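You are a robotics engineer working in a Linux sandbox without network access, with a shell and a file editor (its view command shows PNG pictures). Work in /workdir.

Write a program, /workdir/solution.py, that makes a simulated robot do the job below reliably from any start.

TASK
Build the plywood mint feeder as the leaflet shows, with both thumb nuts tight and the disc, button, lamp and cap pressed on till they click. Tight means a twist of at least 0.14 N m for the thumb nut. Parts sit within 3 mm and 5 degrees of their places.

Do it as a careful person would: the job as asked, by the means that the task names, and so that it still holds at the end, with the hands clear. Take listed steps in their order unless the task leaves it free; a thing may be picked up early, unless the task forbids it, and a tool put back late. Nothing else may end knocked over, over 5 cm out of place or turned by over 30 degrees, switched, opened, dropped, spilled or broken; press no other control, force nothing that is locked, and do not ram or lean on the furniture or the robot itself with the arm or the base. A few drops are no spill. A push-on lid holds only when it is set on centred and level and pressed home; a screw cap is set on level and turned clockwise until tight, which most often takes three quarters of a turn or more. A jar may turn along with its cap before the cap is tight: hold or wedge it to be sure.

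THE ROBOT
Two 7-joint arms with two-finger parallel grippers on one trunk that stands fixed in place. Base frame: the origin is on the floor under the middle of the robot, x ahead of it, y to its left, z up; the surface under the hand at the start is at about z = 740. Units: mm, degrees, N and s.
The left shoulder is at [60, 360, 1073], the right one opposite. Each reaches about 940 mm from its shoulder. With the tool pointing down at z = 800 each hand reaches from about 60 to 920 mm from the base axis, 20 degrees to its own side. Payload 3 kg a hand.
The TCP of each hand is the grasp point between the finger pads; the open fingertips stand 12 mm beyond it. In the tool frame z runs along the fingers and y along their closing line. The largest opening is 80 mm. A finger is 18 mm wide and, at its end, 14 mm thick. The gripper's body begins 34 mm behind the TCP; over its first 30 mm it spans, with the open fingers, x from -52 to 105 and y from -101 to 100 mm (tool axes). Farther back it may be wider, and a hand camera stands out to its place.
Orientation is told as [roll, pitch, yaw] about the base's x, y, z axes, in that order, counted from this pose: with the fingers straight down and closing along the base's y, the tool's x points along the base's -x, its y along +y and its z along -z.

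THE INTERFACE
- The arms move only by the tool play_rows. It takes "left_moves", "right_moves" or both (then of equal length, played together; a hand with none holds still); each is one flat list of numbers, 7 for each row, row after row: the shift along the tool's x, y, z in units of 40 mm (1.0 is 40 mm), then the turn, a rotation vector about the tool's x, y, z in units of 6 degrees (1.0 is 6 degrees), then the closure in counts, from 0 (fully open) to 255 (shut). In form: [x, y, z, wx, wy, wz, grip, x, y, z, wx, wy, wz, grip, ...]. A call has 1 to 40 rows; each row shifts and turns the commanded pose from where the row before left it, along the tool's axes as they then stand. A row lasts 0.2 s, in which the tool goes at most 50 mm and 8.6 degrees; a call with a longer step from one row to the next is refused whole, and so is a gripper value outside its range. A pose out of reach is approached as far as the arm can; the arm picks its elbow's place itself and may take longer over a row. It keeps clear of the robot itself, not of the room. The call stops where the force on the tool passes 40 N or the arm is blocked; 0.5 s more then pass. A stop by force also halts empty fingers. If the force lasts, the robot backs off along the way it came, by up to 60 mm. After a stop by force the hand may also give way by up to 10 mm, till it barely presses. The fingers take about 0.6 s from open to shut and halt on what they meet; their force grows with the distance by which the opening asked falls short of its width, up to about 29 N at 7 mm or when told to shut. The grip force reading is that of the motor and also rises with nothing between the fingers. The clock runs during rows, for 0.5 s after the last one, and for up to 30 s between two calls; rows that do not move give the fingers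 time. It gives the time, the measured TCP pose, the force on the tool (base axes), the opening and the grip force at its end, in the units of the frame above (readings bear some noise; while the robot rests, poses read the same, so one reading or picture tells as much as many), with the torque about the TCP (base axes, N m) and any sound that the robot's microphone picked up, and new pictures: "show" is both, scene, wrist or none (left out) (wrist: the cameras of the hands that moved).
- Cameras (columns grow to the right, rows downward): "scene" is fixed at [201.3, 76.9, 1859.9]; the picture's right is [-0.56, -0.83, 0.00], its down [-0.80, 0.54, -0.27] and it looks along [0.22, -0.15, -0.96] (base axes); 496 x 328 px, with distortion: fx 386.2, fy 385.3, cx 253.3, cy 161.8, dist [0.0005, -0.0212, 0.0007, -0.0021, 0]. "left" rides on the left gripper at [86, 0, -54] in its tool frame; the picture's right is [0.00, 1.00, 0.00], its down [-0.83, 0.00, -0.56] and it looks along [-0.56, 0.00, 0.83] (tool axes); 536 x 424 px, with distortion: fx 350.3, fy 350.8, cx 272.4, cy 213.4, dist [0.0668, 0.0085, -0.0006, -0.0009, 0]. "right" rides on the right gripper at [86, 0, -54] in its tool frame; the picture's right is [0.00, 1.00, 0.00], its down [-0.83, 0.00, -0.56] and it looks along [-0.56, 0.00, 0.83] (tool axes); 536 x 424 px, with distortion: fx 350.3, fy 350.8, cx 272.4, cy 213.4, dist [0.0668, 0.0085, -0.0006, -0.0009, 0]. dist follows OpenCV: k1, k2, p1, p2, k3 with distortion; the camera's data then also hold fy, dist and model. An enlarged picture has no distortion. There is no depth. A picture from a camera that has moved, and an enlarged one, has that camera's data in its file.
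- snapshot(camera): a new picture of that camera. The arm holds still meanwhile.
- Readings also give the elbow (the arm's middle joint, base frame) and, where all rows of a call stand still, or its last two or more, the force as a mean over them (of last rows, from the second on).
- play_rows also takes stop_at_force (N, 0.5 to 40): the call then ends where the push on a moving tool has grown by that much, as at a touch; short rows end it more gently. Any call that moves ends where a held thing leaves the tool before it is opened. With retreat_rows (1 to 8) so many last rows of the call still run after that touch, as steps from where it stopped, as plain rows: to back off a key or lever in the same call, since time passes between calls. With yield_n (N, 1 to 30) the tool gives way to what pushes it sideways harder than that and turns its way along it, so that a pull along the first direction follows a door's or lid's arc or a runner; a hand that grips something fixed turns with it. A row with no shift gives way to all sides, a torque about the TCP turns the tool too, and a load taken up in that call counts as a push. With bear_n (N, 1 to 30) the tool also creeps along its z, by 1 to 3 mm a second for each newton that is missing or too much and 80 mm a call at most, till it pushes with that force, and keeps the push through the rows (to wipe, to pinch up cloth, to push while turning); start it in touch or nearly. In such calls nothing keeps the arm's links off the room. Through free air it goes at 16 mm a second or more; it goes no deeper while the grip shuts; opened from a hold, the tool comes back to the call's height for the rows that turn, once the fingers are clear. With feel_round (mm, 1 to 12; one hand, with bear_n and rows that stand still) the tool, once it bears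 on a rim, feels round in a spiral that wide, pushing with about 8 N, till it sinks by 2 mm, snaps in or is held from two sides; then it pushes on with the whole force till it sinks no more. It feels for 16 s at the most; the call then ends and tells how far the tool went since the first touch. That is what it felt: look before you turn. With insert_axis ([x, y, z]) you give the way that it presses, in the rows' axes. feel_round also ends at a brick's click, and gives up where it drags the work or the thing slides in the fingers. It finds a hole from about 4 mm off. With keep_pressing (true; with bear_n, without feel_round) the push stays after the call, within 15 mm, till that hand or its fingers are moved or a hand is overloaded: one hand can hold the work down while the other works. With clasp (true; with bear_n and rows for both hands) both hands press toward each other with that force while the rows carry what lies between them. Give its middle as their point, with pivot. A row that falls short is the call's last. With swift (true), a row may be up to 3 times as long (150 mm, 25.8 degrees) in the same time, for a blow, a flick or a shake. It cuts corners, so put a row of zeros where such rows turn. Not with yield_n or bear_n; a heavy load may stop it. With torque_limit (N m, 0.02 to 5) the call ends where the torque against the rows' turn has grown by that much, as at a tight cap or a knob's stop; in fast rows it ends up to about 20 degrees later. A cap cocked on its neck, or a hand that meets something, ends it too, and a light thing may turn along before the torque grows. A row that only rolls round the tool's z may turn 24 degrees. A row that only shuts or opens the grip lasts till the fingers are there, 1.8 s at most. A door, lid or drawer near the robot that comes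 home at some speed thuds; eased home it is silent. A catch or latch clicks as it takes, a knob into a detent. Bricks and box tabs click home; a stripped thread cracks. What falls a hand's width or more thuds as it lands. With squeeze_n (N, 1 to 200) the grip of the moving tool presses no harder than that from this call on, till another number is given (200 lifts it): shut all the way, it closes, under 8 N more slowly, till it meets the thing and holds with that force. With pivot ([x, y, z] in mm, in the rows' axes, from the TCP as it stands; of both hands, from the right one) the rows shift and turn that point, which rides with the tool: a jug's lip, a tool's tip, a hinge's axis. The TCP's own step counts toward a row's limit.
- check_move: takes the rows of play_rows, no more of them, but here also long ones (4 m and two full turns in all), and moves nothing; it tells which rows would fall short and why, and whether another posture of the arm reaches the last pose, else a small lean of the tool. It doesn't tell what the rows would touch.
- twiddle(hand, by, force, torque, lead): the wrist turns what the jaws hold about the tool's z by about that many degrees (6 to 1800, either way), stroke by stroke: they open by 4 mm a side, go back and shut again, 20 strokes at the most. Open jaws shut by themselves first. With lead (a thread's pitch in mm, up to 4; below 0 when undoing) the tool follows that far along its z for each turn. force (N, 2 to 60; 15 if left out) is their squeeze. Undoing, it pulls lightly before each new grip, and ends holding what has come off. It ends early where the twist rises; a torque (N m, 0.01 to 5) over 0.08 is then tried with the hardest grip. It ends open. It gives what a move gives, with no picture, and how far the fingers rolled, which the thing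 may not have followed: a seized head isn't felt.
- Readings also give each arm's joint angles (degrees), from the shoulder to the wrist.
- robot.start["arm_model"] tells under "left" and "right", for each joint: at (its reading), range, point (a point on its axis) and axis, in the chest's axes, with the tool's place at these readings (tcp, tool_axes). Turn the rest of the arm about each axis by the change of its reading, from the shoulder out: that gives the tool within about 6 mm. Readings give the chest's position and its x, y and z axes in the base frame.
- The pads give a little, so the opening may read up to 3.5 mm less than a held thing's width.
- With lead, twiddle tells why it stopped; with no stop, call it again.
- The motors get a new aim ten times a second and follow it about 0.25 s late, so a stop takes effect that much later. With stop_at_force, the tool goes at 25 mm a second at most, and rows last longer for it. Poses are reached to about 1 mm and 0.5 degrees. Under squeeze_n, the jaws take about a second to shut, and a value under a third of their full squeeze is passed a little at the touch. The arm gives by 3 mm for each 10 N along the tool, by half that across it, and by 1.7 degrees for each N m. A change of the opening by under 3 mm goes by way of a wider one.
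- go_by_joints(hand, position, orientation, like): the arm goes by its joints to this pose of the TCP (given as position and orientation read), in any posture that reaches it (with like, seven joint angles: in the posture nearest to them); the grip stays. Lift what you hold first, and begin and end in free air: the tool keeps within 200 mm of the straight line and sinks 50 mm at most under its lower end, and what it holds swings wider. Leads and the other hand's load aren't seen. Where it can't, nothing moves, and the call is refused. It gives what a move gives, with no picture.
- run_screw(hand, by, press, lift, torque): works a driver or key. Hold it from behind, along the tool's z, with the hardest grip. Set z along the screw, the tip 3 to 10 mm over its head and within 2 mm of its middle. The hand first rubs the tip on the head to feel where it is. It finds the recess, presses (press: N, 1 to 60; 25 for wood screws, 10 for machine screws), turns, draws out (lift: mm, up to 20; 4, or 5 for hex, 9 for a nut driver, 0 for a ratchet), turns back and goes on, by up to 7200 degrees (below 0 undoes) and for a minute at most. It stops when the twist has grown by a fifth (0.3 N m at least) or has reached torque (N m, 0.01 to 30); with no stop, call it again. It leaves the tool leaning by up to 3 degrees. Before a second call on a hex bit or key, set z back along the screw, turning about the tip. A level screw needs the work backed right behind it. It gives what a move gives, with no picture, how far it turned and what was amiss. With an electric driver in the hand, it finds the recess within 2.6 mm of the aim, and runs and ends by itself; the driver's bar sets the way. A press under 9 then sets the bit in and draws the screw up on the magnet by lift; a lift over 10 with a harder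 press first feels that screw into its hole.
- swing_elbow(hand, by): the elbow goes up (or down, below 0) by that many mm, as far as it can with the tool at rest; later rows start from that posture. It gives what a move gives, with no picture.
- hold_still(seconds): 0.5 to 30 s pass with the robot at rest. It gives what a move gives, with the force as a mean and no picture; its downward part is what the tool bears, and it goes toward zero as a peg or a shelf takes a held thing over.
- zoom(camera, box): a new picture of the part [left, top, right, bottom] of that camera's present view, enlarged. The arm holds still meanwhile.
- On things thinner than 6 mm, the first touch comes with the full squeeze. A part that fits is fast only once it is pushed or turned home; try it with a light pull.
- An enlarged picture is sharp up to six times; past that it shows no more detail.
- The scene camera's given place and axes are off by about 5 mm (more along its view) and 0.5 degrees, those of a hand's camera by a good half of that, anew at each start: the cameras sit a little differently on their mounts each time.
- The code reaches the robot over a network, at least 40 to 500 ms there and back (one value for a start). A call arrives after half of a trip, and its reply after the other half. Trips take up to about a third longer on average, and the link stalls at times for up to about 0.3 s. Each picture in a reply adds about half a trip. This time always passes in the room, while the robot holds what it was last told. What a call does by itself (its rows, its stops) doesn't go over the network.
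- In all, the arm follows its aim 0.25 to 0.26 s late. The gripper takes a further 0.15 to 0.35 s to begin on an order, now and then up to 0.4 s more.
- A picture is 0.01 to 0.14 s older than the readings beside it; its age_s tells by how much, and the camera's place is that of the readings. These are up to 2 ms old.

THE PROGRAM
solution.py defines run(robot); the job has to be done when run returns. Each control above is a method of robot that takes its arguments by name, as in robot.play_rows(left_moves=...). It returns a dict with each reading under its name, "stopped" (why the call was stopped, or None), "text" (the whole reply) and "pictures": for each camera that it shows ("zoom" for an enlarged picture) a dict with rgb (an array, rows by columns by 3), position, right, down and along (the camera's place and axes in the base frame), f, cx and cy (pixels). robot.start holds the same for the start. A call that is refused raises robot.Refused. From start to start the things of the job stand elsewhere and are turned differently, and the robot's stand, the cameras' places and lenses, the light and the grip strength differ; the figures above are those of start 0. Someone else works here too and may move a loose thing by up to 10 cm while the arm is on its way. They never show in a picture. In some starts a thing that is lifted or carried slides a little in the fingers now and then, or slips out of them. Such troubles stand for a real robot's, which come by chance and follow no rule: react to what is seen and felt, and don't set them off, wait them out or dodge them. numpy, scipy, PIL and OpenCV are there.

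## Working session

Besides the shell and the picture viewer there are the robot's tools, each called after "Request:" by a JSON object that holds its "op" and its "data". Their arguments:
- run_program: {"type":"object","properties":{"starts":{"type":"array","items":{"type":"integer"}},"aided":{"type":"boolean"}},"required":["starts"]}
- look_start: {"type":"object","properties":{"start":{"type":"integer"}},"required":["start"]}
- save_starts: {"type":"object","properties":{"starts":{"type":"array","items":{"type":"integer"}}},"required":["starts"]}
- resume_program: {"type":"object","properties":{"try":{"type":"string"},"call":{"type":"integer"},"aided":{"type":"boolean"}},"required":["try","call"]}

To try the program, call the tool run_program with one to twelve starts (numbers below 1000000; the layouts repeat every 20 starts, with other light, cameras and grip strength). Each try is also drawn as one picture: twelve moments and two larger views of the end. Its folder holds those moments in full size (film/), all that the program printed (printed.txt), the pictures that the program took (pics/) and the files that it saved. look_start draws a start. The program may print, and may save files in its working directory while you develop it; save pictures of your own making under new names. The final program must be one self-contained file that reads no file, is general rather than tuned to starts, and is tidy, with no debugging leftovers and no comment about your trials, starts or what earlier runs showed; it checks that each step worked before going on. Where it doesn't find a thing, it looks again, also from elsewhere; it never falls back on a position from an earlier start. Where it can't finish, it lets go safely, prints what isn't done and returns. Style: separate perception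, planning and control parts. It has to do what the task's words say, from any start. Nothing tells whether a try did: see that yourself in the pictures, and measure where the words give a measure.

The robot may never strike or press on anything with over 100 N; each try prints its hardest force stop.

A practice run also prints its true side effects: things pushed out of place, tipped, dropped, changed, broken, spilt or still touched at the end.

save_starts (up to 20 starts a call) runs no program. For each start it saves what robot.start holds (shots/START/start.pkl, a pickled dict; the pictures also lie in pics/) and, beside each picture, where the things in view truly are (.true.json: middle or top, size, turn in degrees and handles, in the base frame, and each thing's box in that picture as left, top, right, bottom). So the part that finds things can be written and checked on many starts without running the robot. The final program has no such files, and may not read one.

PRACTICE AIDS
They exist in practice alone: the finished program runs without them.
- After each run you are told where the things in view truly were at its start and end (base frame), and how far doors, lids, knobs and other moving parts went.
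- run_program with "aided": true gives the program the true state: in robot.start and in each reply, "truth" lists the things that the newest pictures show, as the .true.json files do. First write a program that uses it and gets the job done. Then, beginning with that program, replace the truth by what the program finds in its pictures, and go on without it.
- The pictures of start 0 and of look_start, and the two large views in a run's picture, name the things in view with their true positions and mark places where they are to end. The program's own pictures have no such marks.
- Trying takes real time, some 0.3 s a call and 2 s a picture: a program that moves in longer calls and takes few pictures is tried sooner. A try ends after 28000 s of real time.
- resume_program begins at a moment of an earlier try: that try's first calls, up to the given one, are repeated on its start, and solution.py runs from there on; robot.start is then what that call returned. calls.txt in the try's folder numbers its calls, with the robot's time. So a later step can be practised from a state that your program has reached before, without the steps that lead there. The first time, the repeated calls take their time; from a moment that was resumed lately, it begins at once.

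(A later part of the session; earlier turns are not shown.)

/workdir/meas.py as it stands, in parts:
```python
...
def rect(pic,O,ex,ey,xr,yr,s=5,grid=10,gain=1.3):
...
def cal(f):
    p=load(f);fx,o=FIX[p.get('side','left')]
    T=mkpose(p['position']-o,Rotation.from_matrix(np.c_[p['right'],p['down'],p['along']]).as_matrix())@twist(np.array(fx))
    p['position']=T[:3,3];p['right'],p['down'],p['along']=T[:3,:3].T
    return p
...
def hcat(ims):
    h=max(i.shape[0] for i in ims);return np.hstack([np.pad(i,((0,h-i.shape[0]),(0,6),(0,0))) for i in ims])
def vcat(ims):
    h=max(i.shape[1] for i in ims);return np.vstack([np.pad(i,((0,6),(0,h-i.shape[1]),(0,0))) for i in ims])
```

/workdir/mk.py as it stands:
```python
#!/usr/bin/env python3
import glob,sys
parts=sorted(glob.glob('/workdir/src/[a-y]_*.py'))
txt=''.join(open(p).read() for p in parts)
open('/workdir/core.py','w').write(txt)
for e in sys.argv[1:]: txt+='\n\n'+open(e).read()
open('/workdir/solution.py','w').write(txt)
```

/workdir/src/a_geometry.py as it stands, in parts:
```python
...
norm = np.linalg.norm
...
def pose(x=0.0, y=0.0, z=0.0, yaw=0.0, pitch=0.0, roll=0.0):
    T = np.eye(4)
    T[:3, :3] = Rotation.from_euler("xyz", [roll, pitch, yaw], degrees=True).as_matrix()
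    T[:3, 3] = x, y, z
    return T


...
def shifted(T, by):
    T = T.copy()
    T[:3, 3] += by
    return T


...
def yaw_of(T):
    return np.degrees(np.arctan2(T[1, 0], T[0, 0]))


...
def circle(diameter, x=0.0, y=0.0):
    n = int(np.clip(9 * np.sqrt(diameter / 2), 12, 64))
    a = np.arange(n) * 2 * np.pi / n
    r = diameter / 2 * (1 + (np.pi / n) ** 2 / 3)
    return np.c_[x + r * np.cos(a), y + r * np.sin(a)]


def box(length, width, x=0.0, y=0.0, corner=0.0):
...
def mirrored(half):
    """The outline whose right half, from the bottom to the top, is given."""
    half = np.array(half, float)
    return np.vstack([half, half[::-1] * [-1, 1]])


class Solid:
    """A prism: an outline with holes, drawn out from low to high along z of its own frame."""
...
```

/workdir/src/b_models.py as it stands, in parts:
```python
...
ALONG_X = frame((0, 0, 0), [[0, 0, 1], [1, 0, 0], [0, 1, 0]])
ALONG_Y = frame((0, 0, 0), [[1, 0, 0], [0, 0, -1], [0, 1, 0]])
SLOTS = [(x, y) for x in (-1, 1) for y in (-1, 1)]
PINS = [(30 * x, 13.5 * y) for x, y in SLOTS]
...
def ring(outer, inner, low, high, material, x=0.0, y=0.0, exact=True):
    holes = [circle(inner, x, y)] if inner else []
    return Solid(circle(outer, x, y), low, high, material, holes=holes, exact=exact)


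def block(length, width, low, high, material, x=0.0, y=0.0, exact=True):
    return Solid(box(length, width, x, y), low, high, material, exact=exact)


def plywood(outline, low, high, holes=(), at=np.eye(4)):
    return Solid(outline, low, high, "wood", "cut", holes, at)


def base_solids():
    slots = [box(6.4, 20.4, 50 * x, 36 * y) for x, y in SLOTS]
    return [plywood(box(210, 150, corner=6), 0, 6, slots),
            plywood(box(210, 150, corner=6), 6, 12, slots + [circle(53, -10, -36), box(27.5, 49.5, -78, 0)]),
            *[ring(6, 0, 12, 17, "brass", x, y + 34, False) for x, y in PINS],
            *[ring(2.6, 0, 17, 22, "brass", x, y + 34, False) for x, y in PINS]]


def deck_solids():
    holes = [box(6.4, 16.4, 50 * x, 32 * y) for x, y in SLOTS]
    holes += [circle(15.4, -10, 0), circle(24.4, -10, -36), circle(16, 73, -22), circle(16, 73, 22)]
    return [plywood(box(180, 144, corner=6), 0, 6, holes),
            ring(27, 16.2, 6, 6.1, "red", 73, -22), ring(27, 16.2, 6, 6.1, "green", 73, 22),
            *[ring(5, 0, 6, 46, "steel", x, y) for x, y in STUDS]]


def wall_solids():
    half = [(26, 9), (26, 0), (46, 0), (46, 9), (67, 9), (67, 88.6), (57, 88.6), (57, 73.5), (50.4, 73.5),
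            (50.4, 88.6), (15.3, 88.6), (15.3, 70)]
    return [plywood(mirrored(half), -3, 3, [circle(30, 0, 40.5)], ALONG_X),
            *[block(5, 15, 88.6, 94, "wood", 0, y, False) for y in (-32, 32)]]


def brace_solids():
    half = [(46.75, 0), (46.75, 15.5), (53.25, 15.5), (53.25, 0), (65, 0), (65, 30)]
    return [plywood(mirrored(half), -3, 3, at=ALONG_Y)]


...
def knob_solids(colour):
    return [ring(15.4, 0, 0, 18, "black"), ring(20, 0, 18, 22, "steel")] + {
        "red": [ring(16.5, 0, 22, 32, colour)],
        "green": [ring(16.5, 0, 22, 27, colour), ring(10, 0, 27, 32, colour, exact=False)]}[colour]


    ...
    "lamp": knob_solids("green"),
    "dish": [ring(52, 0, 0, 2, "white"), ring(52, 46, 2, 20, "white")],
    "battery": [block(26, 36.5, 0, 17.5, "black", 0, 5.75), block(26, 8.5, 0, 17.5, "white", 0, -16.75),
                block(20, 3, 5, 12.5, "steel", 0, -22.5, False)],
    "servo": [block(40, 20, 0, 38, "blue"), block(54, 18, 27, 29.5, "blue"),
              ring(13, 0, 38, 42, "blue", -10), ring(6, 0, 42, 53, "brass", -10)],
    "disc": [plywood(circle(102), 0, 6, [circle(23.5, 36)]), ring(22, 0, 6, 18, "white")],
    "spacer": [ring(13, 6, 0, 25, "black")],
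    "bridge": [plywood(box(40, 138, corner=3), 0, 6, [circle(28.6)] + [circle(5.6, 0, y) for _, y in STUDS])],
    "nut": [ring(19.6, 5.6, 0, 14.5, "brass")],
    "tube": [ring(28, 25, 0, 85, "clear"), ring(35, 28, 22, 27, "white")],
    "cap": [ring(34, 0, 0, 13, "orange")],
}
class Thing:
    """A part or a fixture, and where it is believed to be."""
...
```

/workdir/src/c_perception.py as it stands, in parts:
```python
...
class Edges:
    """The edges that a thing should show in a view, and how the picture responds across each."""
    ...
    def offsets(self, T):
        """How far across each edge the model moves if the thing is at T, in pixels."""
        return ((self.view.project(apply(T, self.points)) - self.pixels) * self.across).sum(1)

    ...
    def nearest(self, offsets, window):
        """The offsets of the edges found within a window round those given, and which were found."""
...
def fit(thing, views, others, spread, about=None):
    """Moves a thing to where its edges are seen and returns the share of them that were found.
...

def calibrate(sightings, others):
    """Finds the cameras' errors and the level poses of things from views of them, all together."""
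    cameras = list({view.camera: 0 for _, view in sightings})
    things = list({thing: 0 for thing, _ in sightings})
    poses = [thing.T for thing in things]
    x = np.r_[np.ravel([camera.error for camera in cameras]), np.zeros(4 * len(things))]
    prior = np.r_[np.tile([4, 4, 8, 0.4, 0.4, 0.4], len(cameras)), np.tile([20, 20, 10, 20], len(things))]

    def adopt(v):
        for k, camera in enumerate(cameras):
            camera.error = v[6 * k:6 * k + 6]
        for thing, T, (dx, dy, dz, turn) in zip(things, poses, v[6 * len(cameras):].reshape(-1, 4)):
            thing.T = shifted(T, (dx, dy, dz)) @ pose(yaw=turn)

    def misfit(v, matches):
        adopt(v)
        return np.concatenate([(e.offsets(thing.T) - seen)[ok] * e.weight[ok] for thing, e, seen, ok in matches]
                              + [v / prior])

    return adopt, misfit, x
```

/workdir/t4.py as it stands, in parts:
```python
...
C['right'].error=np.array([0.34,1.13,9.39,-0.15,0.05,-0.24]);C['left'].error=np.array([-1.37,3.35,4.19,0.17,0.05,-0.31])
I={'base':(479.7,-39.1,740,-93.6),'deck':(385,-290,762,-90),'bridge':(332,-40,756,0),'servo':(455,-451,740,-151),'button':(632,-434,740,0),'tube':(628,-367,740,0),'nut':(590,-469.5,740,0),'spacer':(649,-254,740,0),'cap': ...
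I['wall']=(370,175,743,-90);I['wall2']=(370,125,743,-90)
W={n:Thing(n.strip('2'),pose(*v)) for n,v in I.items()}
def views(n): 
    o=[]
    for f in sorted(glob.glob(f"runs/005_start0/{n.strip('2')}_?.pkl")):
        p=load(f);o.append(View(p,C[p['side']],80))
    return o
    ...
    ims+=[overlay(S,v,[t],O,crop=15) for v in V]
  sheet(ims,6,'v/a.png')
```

View /workdir/v/a.png

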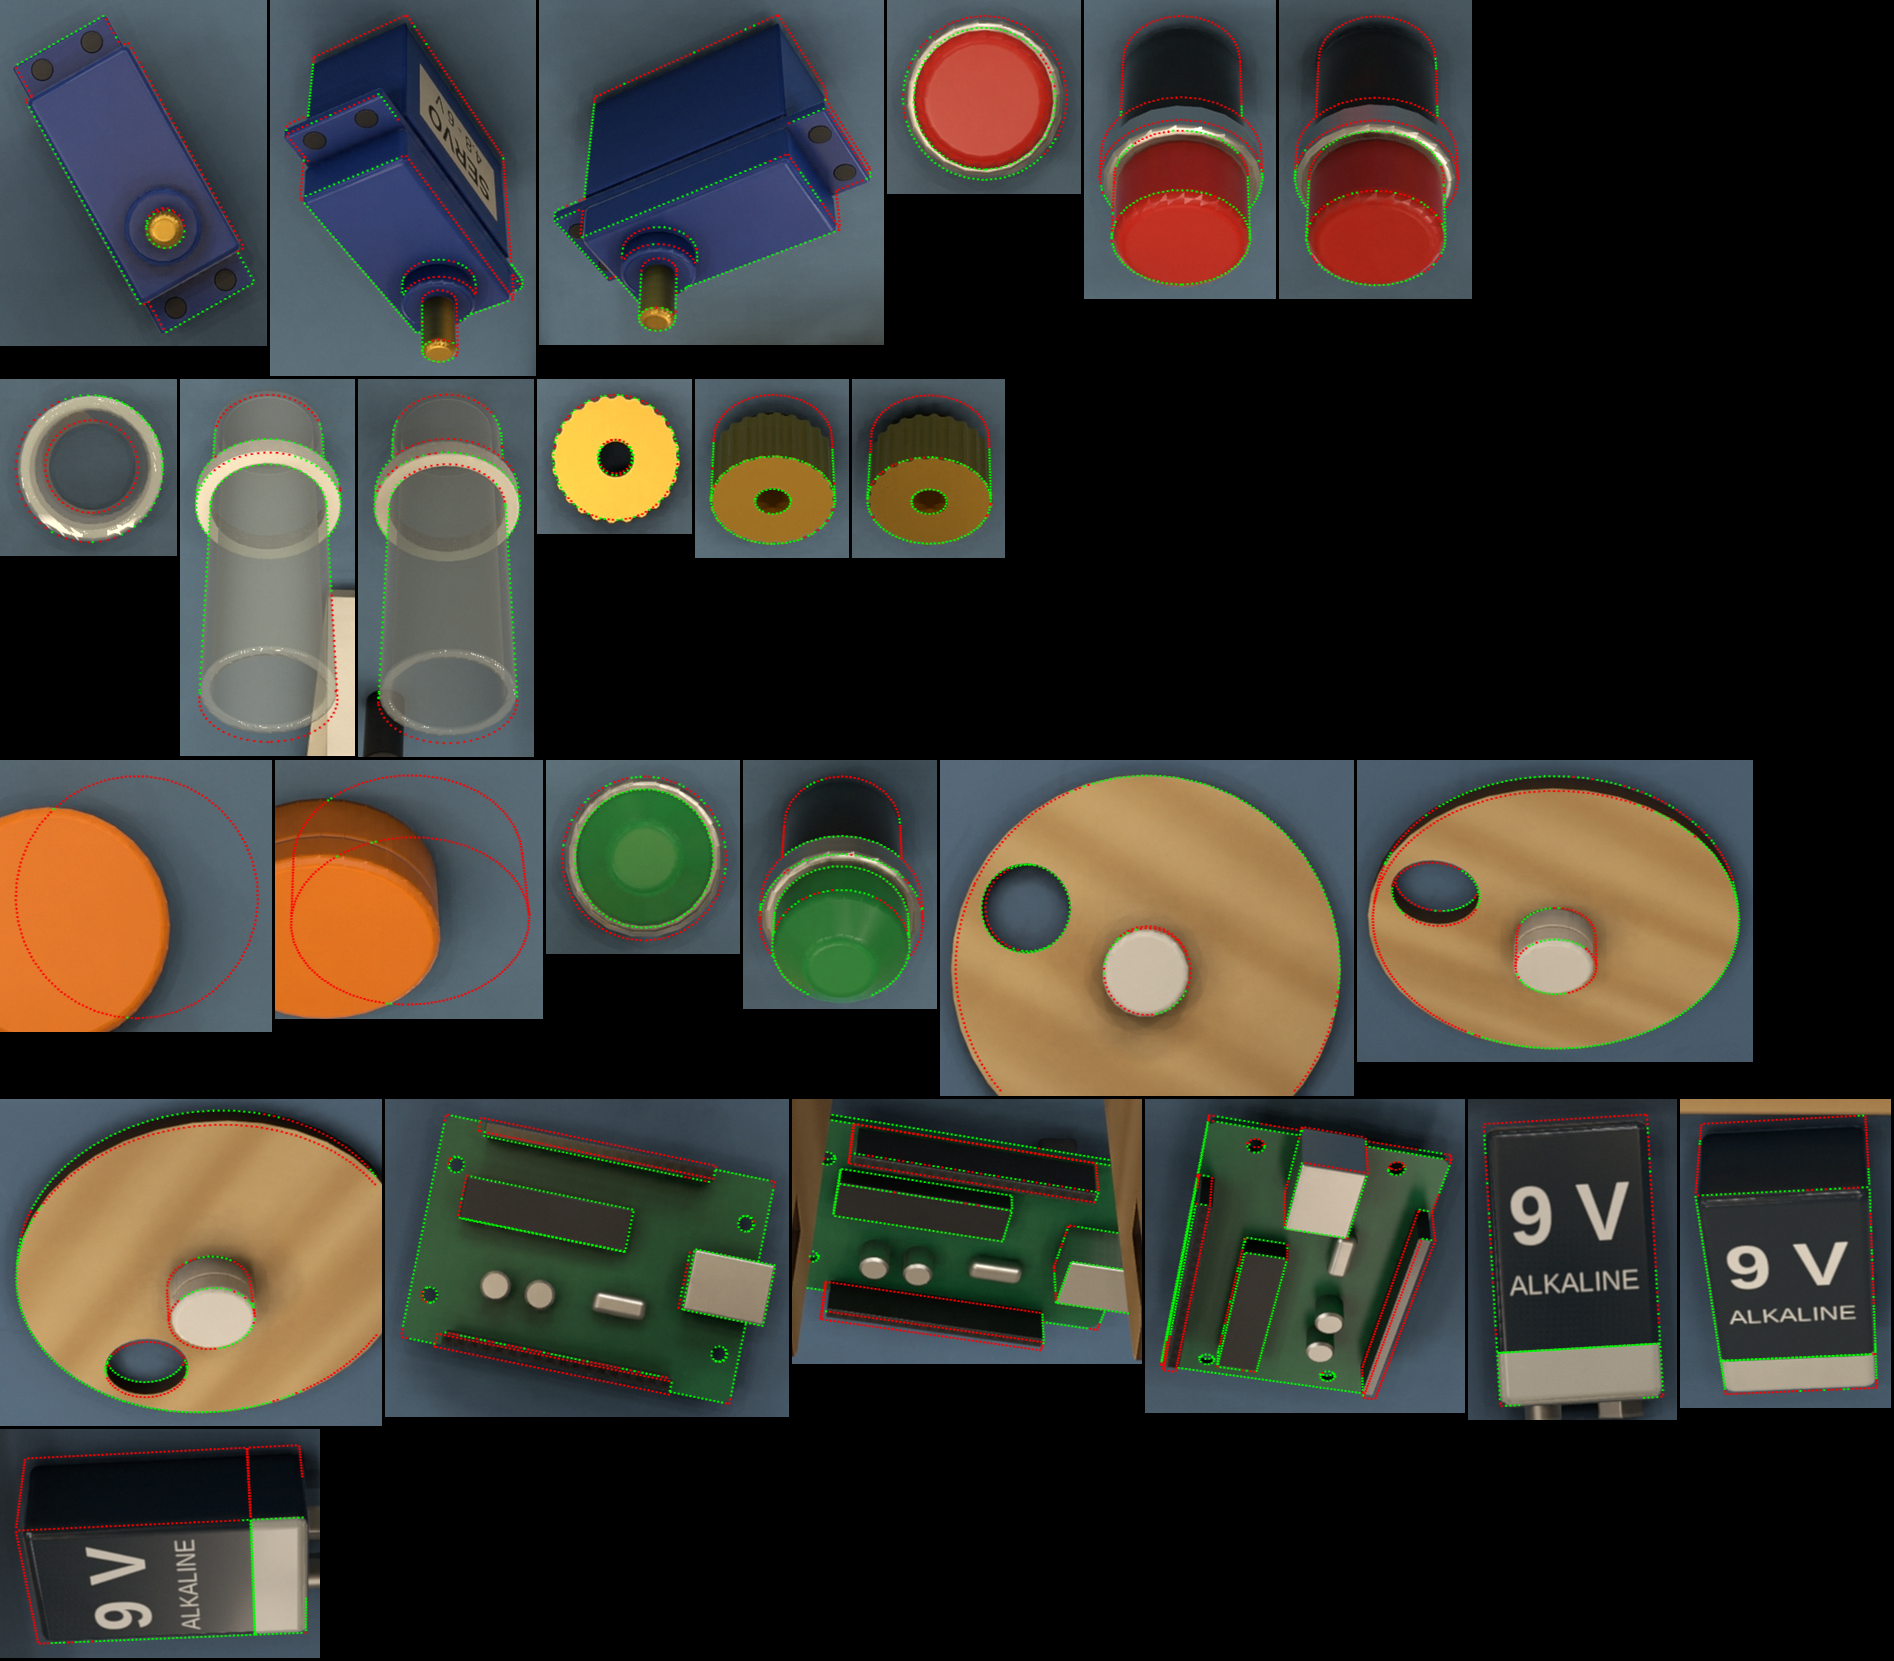

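```bash
cd /workdir && python3 - <<'E'
s=open('src/c_perception.py').read()
i=s.index('def calibrate(')
s=s[:i]+'''def calibrate(sightings, world):
    """Finds the cameras' errors together with the poses of level things that they saw from several sides."""
    cameras = list({view.camera: 0 for _, view in sightings})
    things = list({thing: 0 for thing, _ in sightings})
    poses = [thing.T for thing in things]
    x = np.r_[np.ravel([camera.error for camera in cameras]), np.zeros(4 * len(things))]
    prior = np.r_[np.tile([4, 4, 8, 0.4, 0.4, 0.4], len(cameras)), np.tile([20, 20, 10, 20], len(things))]

    def misfit(v):
        for k, camera in enumerate(cameras):
            camera.error = v[6 * k:6 * k + 6]
        for thing, T, (dx, dy, dz, turn) in zip(things, poses, v[6 * len(cameras):].reshape(-1, 4)):
            thing.T = shifted(T, (dx, dy, dz)) @ pose(yaw=turn)
        return np.concatenate([((e.offsets(thing.T) - seen) * e.weight)[ok] for thing, e, seen, ok in matches]
                              + [v / prior])

    for alone in (True, False):
        matches = []
        for thing, view in sightings:
            copy, others = Thing(thing.kind, thing.T), [other for other in world if other is not thing]
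            if not alone or fit(copy, [view], others, (3, 3, 4, 0.3, 0.3, 1)) > 0.4:
                e = Edges(view, copy, others, 0.6)
                matches.append((thing, e, *e.nearest(np.zeros(len(e.points)), np.maximum(0.4 * e.scale, 1.5))))
        x = least_squares(misfit, x, loss="soft_l1", f_scale=0.3, x_scale=prior).x
    return np.median(abs(misfit(x)))
'''
open('src/c_perception.py','w').write(s)
E
python3 mk.py && cat > t6.py <<'E'
from t4 import *
C['right'].offset=np.array([1,-.4,-.5]);C['left'].offset=np.array([-.2,.1,.3])
for c in C.values(): c.error=np.zeros(6)
t0=time.time()
print(calibrate([(W[n],v) for n in('base','deck','bridge','plate','wall','wall2','brace','brace2') for v in views(n)],W.values()),time.time()-t0)
for s in C: print(s,C[s].error)
for n in('base','deck','bridge','plate','wall','wall2','brace','brace2'): print(n,W[n].T[:3,3],yaw_of(W[n].T))
for c in C.values(): c.error=np.zeros(6)
print(calibrate([(W[n],v) for n in('base','plate') for v in views(n)],W.values()),time.time()-t0)
for s in C: print(s,C[s].error)
for n in('base','plate'): print(n,W[n].T[:3,3],yaw_of(W[n].T))
E
python3 t6.py
```

```text
0.23983294526417934 18.889572620391846
left [-1.87  2.41  4.07 -0.03  0.13 -0.41]
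right [ 0.28  0.95  9.41 -0.19  0.07 -0.15]
base [480.12 -39.22 740.12] -93.67659090042524
deck [ 385.52 -290.18  762.23] -89.94263643191314
bridge [332.41 -40.04 755.98] 0.07170799334116679
plate [459.99 304.98 755.63] -89.89760827673094
wall [370.01 175.   742.69] -89.92223803419812
wall2 [370.14 125.12 742.88] -89.95355169447804
brace [337.95 304.98 742.96] -89.84592624722337
brace2 [382.   305.05 742.74] -89.91119271209459
0.2015104976057044 23.846525192260742
left [-1.08  2.79  4.02  0.03 -0.02 -0.13]
right [ 0.21  1.01  9.43 -0.18  0.06 -0.1 ]
base [480.17 -39.3  740.13] -93.72092416409828
plate [460.11 305.09 755.74] -90.21843179985129
```

```bash
cd /workdir && cat > t7.py <<'E'
from t4 import *
C['right'].offset=np.array([1,-.4,-.5]);C['left'].offset=np.array([-.2,.1,.3])
C['left'].error=np.array([-1.87,2.41,4.07,-0.03,0.13,-0.41]);C['right'].error=np.array([0.28,0.95,9.41,-0.19,0.07,-0.15])
W['cap'].T=pose(635,-91,740)
def knob(p,c): return [ring(p['d0'],0,0,p['z1'],'black'),ring(p['d1'],0,p['z1'],p['z2'],'steel'),ring(p['d2'],0,p['z2'],p['z3'],c)]+([ring(10,0,27,32,c,exact=False)] if c=='green' else [])
M={
'disc':(dict(d=103,t=6,pd=24,pr=36,hd=22,hz=18),lambda p:[plywood(circle(p['d']),0,p['t'],[circle(p['pd'],p['pr'])]),ring(p['hd'],0,6,p['hz'],'white')]),
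'nut':(dict(d=19.6,b=5.6,z0=3,z1=14),lambda p:[ring(p['d'],p['b'],p['z0'],p['z1'],'brass')]),
'button':(dict(d0=15.6,z1=18,d1=19.5,z2=21,d2=16,z3=31.5),lambda p:knob(p,'red')),
'lamp':(dict(d0=15.6,z1=18,d1=19.5,z2=21,d2=16,z3=27),lambda p:knob(p,'green')),
'spacer':(dict(d=13,b=6,z=25),lambda p:[ring(p['d'],p['b'],0,p['z'],'black')]),
'cap':(dict(d=34,z=13),lambda p:[ring(p['d'],0,0,p['z'],'orange')]),
'dish':(dict(d=52,b=46,z=20,f=2),lambda p:[ring(p['d'],0,0,p['f'],'white'),ring(p['d'],p['b'],p['f'],p['z'],'white')]),
'tube':(dict(d=28,z=85,c=35,z0=24,z1=28),lambda p:[ring(p['d'],25,0,p['z'],'clear'),ring(p['c'],p['d'],p['z0'],p['z1'],'white')]),
'servo':(dict(l=40,w=20,h=37.5,el=54,ew=18,e0=26.5,e1=29,bd=13,bz=41,sd=5.8,sz=52.5,sx=-10),lambda p:[block(p['l'],p['w'],0,p['h'],'blue'),block(p['el'],p['ew'],p['e0'],p['e1'],'blue'),ring(p['bd'],0,p['h'],p['bz'],'blue',p['sx']),ring(p['sd'],0,p['bz'],p['sz'],'brass',p['sx'])]),
'battery':(dict(w=26,l=44,h=17,y1=-12.5),lambda p:[block(p['w'],p['l'],0,p['h'],'black',0,1.5),block(p['w'],p['y1']-1.5+p['l']/2,p['h'],p['h']+.1,'white',0,(p['y1']+1.5-p['l']/2)/2)]),
'board':(dict(l=68,w=46,t=1.6,ux=-28,ul=16,uw=12,uz=11,hl=47,hx=2.5,hy=21,hw=2.6,hz=9,cz=6,cx=10,cl=34),lambda p:[Solid(box(p['l'],p['w']),0,p['t'],'circuit',holes=[circle(3.2,x,y) for x,y in PINS]),block(p['ul'],p['uw'],1.6,p['uz'],'steel',p['ux'],0),block(p['cl'],8.5,1.6,p['cz'],'black',p['cx'],-7.2),*[block(p['hl'],p['hw'],1.6,p['hz'],'black',p['hx'],y*p['hy']) for y in(-1,1)]]),
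'plate':(dict(a=46.5,b=21,c=15,d=62,t=6,wl=41.3,ww=21.3),lambda p:[plywood(mirrored([(p['a'],-p['b']),(p['a'],-p['c']),(p['d'],-p['c']),(p['d'],p['c']),(p['a'],p['c']),(p['a'],p['b'])]),0,p['t'],[box(p['wl'],p['ww'])])]),
'bridge':(dict(w=40,l=138,t=6,h=28.6,s=5.6,sy=57),lambda p:[plywood(box(p['w'],p['l'],corner=3),0,p['t'],[circle(p['h'])]+[circle(p['s'],0,y*p['sy']) for y in(-1,1)])]),
'base':(dict(l=210,w=150,t=12,sw=6.4,sl=20.4,d=53,f=6,pw=27.5,pl=49.5,px=-78,dx=-10,dy=-36),lambda p:[plywood(box(p['l'],p['w'],corner=6),0,p['f'],[box(p['sw'],p['sl'],50*x,36*y) for x,y in SLOTS]),plywood(box(p['l'],p['w'],corner=6),p['f'],p['t'],[box(p['sw'],p['sl'],50*x,36*y) for x,y in SLOTS]+[circle(p['d'],p['dx'],p['dy']),box(p['pw'],p['pl'],p['px'],0)])]),
'deck':(dict(l=180,w=144,t=6,sw=6.4,sl=16.4,c=15.4,dr=24.4,b=16,rd=27,bx=73,by=22,sd=5,sz=46,sx=26,sy=57),lambda p:[plywood(box(p['l'],p['w'],corner=6),0,p['t'],[box(p['sw'],p['sl'],50*x,32*y) for x,y in SLOTS]+[circle(p['c'],-10,0),circle(p['dr'],-10,-36),circle(p['b'],p['bx'],-p['by']),circle(p['b'],p['bx'],p['by'])]),ring(p['rd'],p['b'],p['t'],p['t']+.1,'red',p['bx'],-p['by']),ring(p['rd'],p['b'],p['t'],p['t']+.1,'green',p['bx'],p['by']),*[ring(p['sd'],0,6,p['sz'],'steel',p['sx'],y*p['sy']) for y in(-1,1)]]),
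'wall':(dict(l=67,z0=9,z1=88.6,s0=50.4,s1=57,sz=73.5,n=15.3,nz=70,hd=30,hz=40.5,t=3),lambda p:[plywood(mirrored([(26,p['z0']),(26,0),(46,0),(46,p['z0']),(p['l'],p['z0']),(p['l'],p['z1']),(p['s1'],p['z1']),(p['s1'],p['sz']),(p['s0'],p['sz']),(p['s0'],p['z1']),(p['n'],p['z1']),(p['n'],p['nz'])]),-p['t'],p['t'],[circle(p['hd'],0,p['hz'])],ALONG_X),*[block(5,15,88.6,94,'wood',0,y,False) for y in(-32,32)]]),
'brace':(dict(l=65,h=30,a=46.75,b=53.25,z=15.5,t=3),lambda p:[plywood(mirrored([(p['a'],0),(p['a'],p['z']),(p['b'],p['z']),(p['b'],0),(p['l'],0),(p['l'],p['h'])]),-p['t'],p['t'],at=ALONG_Y)]),
}
for n in sys.argv[1:]:
    p,f=M[n];p=dict(p);t=W[n];V=views(n);O=[o for o in W.values() if o is not t and norm(o.T[:3,3]-t.T[:3,3])<(130 if n in('wall','board','brace') else 0)]
    t.solids=f(p);fit(t,V,O,[1.5,1.5,.01,.01,.01,0 if n in('button','tube','nut','spacer','cap','lamp','dish') else 1.5]);T0=t.T
    p.update(X=0,Y=0)
    def val(p,sg):
        t.solids=f(p);t.T=shifted(T0,(p['X'],p['Y'],0));a=b=0
        for v in V:
            e=Edges(v,t,O,1.2);s=(np.arange(2*e.half+1)-e.half)*.5
            k=np.exp(-.5*(s/(sg*e.scale[:,None]))**2);k/=k.sum(1)[:,None]
            r=np.clip(e.response,0,None);r=r/(r.max(1)[:,None]+.12)
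            a+=((r**2)*k).sum(1)@e.weight;b+=e.weight.sum()
        return a/b
    for sg,st in((.4,.5),(.25,.25),(.12,.1)):
        best=val(p,sg)
        for it in range(3):
            ch=0
            for k in p:
                for d in(st,-st):
                    mv=0
                    while True:
                        q=dict(p);q[k]+=d;v=val(q,sg)
                        if v>best+1e-5 and mv<8: best=v;p=q;mv+=1;ch=1
                        else: break
                    if mv: break
            if not ch: break
    val(p,.1);print(n,t.T[:3,3],{k:round(v,2) for k,v in p.items()},round(best,2),flush=True)
E
export OMP_NUM_THREADS=1 OPENBLAS_NUM_THREADS=1; (timeout 560 python3 t7.py disc nut button lamp spacer cap dish tube servo battery board plate > o1.txt 2>&1 &) ; timeout 560 python3 t7.py bridge base deck brace wall > o2.txt 2>&1; sleep 5; cat o1.txt o2.txt
```

```text
disc [625.39 156.74 740.  ] {'d': 103.9, 't': 4.85, 'pd': 23.6, 'pr': 36.05, 'hd': 21.9, 'hz': 16.85, 'X': 0.4, 'Y': -0.1} 0.43
nut [ 591.34 -467.66  740.  ] {'d': 19.6, 'b': 5.7, 'z0': 4.1, 'z1': 14, 'X': 0, 'Y': 0} 0.33
button [ 632.51 -433.84  740.  ] {'d0': 15.05, 'z1': 17.6, 'd1': 18.7, 'z2': 21.1, 'd2': 16.2, 'z3': 31.15, 'X': 0, 'Y': 0} 0.23
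lamp [ 281.57 -176.04  740.  ] {'d0': 15.1, 'z1': 17.5, 'd1': 19.25, 'z2': 21.95, 'd2': 16.25, 'z3': 27.6, 'X': 0, 'Y': 0} 0.29
spacer [ 649.65 -254.49  740.  ] {'d': 12.85, 'b': 5.8, 'z': 25.05, 'X': 0, 'Y': 0} 0.24
cap [638.15 -92.06 740.  ] {'d': 33.85, 'z': 11.9, 'X': -0.1, 'Y': 0} 0.4
dish [624.39  -5.51 740.  ] {'d': 51.75, 'b': 45.85, 'z': 20.25, 'f': 3.25, 'X': 0, 'Y': 0} 0.36
tube [ 628.26 -367.05  740.  ] {'d': 27.9, 'z': 84.95, 'c': 34.9, 'z0': 24.4, 'z1': 29.2, 'X': 0, 'Y': 0} 0.43
servo [ 455.36 -451.56  740.  ] {'l': 39.0, 'w': 19.5, 'h': 37.5, 'el': 53.85, 'ew': 18.85, 'e0': 27.45, 'e1': 29.0, 'bd': 12.5, 'bz': 42.0, 'sd': 5.55, 'sz': 52.35, 'sx': -9.85, 'X': 0.15, 'Y': -0.1} 0.32
battery [523.29 308.11 740.  ] {'w': 25.95, 'l': 44.9, 'h': 16.4, 'y1': -12.4, 'X': 0.1, 'Y': 0} 0.24
bridge [332.4  -40.04 756.  ] {'w': 40.1, 'l': 138, 't': 5.9, 'h': 28.75, 's': 5.7, 'sy': 57, 'X': 0, 'Y': 0} 0.49
base [480.12 -39.18 740.01] {'l': 210.1, 'w': 150, 't': 12, 'sw': 6.3, 'sl': 20.5, 'd': 53.15, 'f': 7.1, 'pw': 27.65, 'pl': 49.75, 'px': -78, 'dx': -10, 'dy': -36, 'X': 0, 'Y': 0} 0.51
deck [ 385.43 -290.16  762.01] {'l': 180.0, 'w': 143.9, 't': 6.35, 'sw': 6.4, 'sl': 16.25, 'c': 15.4, 'dr': 24.55, 'b': 17.75, 'rd': 26.75, 'bx': 72.9, 'by': 22, 'sd': 4.6, 'sz': 45.05, 'sx': 26, 'sy': 56.85, 'X': -0.1, 'Y': 0} 0.48
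brace [337.97 304.98 743.  ] {'l': 65, 'h': 29.85, 'a': 46.85, 'b': 53.25, 'z': 14.65, 't': 3, 'X': 0, 'Y': 0} 0.2
wall [370.01 175.01 743.  ] {'l': 66.9, 'z0': 8.5, 'z1': 87.1, 's0': 51.05, 's1': 57.35, 'sz': 72.9, 'n': 15.3, 'nz': 70, 'hd': 29.9, 'hz': 40.5, 't': 3, 'X': 0, 'Y': 0} 0.34
```

```bash
cd /workdir && sleep 45; cat o1.txt | tail -2; python3 - <<'E'
s=open('src/b_models.py').read()
def rep(a,b):
    global s
    assert a in s,a
    s=s.replace(a,b)
rep('corner=6), 0, 6, slots)','corner=6), 0, 7, slots)')
rep('corner=6), 6, 12, slots + [circle(53, -10, -36), box(27.5, 49.5, -78, 0)])','corner=6), 7, 12, slots + [circle(53.1, -10, -36), box(27.6, 49.7, -78, 0)])')
rep('circle(24.4, -10, -36), circle(16, 73, -22), circle(16, 73, 22)]','circle(24.5, -10, -36), circle(16.6, 73, -22), circle(16.6, 73, 22)]')
rep('ring(27, 16.2, 6, 6.1, "red", 73, -22), ring(27, 16.2, 6, 6.1, "green", 73, 22)','ring(26.8, 17.7, 6, 6.3, "red", 73, -22), ring(26.8, 17.7, 6, 6.3, "green", 73, 22)')
rep('ring(5, 0, 6, 46, "steel", x, y)','ring(4.7, 0, 6, 45.2, "steel", x, y)')
rep('''(67, 88.6), (57, 88.6), (57, 73.5), (50.4, 73.5),
            (50.4, 88.6), (15.3, 88.6), (15.3, 70)]''','''(67, 87.7), (57.3, 87.7), (57.3, 73), (50.8, 73),
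            (50.8, 87.7), (15.3, 87.7), (15.3, 70)]''')
rep('block(5, 15, 88.6, 94','block(5, 15, 87.7, 94')
rep('(46.75, 15.5), (53.25, 15.5)','(46.75, 15), (53.25, 15)')
rep('''[ring(15.4, 0, 0, 18, "black"), ring(20, 0, 18, 22, "steel")] + {
        "red": [ring(16.5, 0, 22, 32, colour)],
        "green": [ring(16.5, 0, 22, 27, colour), ring(10, 0, 27, 32, colour, exact=False)]}[colour]''','''[ring(15.1, 0, 0, 18, "black"), ring(19.1, 0, 18, 21.5, "steel")] + {
        "red": [ring(16.2, 0, 21.5, 31.2, colour)],
        "green": [ring(16.2, 0, 21.5, 27.6, colour), ring(10, 0, 27.6, 32, colour, exact=False)]}[colour]''')
rep('[ring(52, 0, 0, 2, "white"), ring(52, 46, 2, 20, "white")]','[ring(51.8, 0, 0, 3.2, "white"), ring(51.8, 45.9, 3.2, 20.1, "white")]')
rep('''[block(26, 36.5, 0, 17.5, "black", 0, 5.75), block(26, 8.5, 0, 17.5, "white", 0, -16.75),''','''[block(26, 45, 0, 16.5, "black", 0, 1.5), block(26, 8.6, 16.5, 16.6, "white", 0, -16.7),''')
rep('''[block(40, 20, 0, 38, "blue"), block(54, 18, 27, 29.5, "blue"),
              ring(13, 0, 38, 42, "blue", -10), ring(6, 0, 42, 53, "brass", -10)]''','''[block(39.4, 19.6, 0, 37.6, "blue"), block(53.9, 18.9, 27, 29.1, "blue"),
              ring(12.6, 0, 37.6, 42, "blue", -10), ring(5.6, 0, 42, 52.4, "brass", -10)]''')
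rep('[plywood(circle(102), 0, 6, [circle(23.5, 36)]), ring(22, 0, 6, 18, "white")]','[plywood(circle(103.9), 0, 5, [circle(23.7, 36)]), ring(21.9, 0, 5, 16.9, "white")]')
rep('[ring(13, 6, 0, 25, "black")]','[ring(12.9, 5.8, 0, 25, "black")]')
rep('[circle(28.6)] + [circle(5.6, 0, y)','[circle(28.7)] + [circle(5.7, 0, y)')
rep('[ring(19.6, 5.6, 0, 14.5, "brass")]','[ring(12, 5.7, 0, 4, "brass", exact=False), ring(19.6, 5.7, 4, 14, "brass")]')
rep('[ring(28, 25, 0, 85, "clear"), ring(35, 28, 22, 27, "white")]','[ring(27.9, 25, 0, 85, "clear"), ring(34.9, 27.9, 24.4, 29.2, "white")]')
rep('[ring(34, 0, 0, 13, "orange")]','[ring(33.9, 0, 0, 11.9, "orange")]')
open('src/b_models.py','w').write(s)
E
python3 mk.py; sed -i "s/'cap':(634,-80/'cap':(638,-92/; s/^C\['right'\].error=.*/C['right'].offset=np.array([1,-.4,-.5]);C['left'].offset=np.array([-.2,.1,.3]);C['left'].error=np.array([-1.87,2.41,4.07,-0.03,0.13,-0.41]);C['right'].error=np.array([0.28,0.95,9.41,-0.19,0.07,-0.15])/; s/sheet(ims,6/sheet(ims,4/" t4.py; python3 t4.py wall brace
```

```text
board [488.75 149.63 750.  ] {'l': 68.0, 'w': 46.15, 't': 1.35, 'ux': -27.9, 'ul': 15.75, 'uw': 11.75, 'uz': 12.0, 'hl': 45.75, 'hx': 2.25, 'hy': 21, 'hw': 2.6, 'hz': 9.75, 'cz': 5.65, 'cx': 10.15, 'cl': 33.85, 'X': 0, 'Y': 0} 0.33
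plate [459.94 305.05 755.99] {'a': 46.6, 'b': 21.1, 'c': 15.1, 'd': 62, 't': 5.65, 'wl': 40.95, 'ww': 20.9, 'X': 0, 'Y': 0} 0.43
[-0.2  0.1  0.3] [ 1.  -0.4 -0.5]
wall [370.02 175.02 742.87] -89.92 q 0.75 0.9s
brace [337.97 304.97 743.  ] -89.84 q 0.60 0.5s
```

View /workdir/v/a.png

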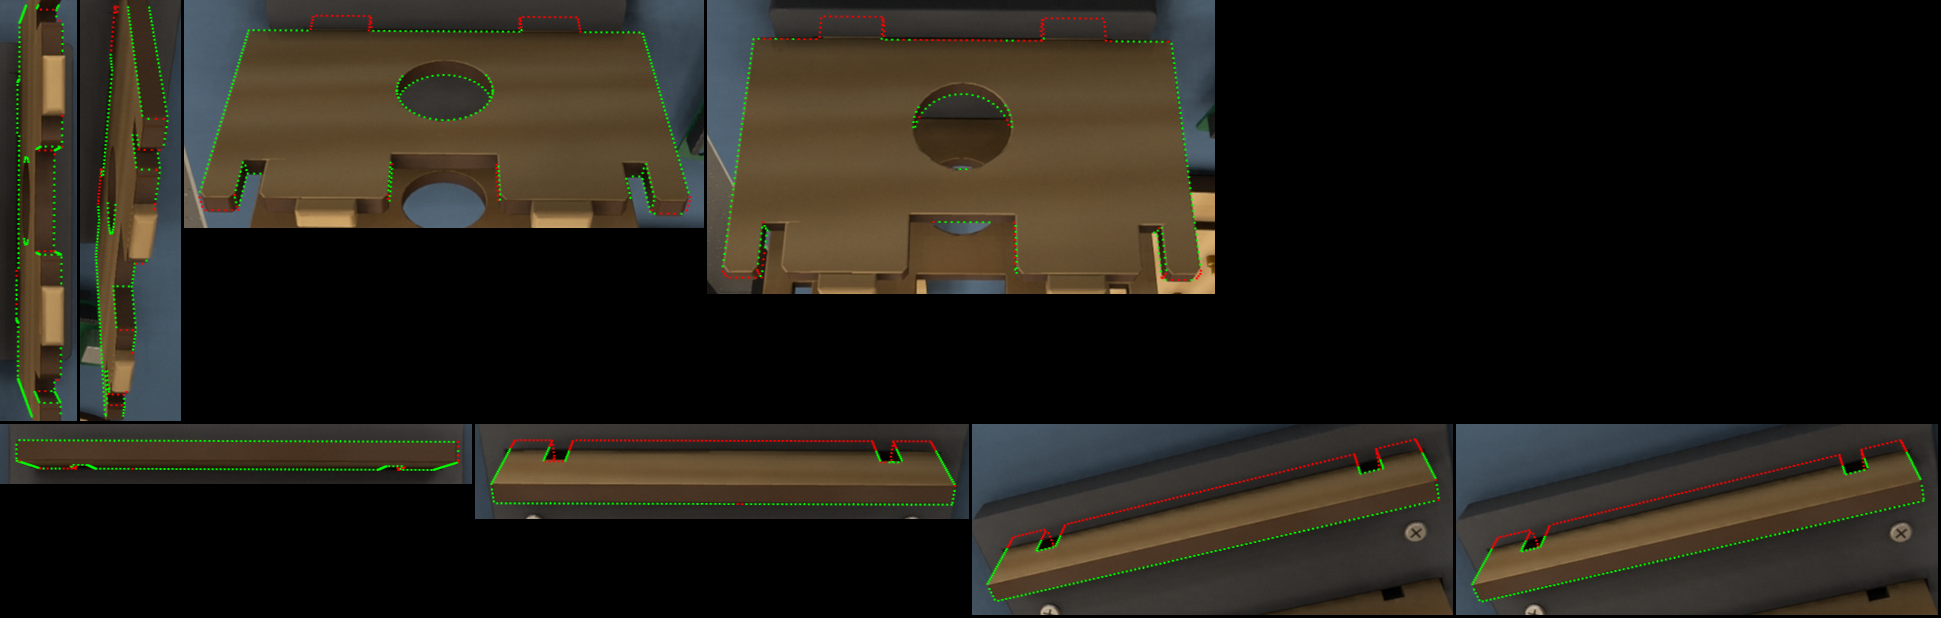

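```bash
cd /workdir && python3 - <<'E'
from meas import *
d='runs/005_start0/'
a=rect(cal(d+'wall_0.pkl'),[370,150,752],X,Y,(-75,75),(-50,50),4,10,2.2)
b=rect(cal(d+'brace_0.pkl'),[360,305,752],X,Y,(-50,50),(-85,85),4,10,2.2)
c=rect(cal(d+'holder_0.pkl'),[535,-290,770],X,Y,(-50,50),(-150,75),3,10,1.8)
e=rect(cal(d+'holder_0.pkl'),[535,-290,745],X,Y,(-50,50),(-150,75),3,10,1.8)
f=rect(cal(d+'wall_2.pkl'),[370,122,743],X,Z,(-75,75),(-5,100),4,10,2.0)
g=rect(cal(d+'wall_2.pkl'),[370,178,743],X,Z,(-75,75),(-5,100),4,10,2.0)
cv2.imwrite('v/a.png',vcat([hcat([a,b,c,e]),hcat([f,g])]))
E
```

```text
(no output)
```

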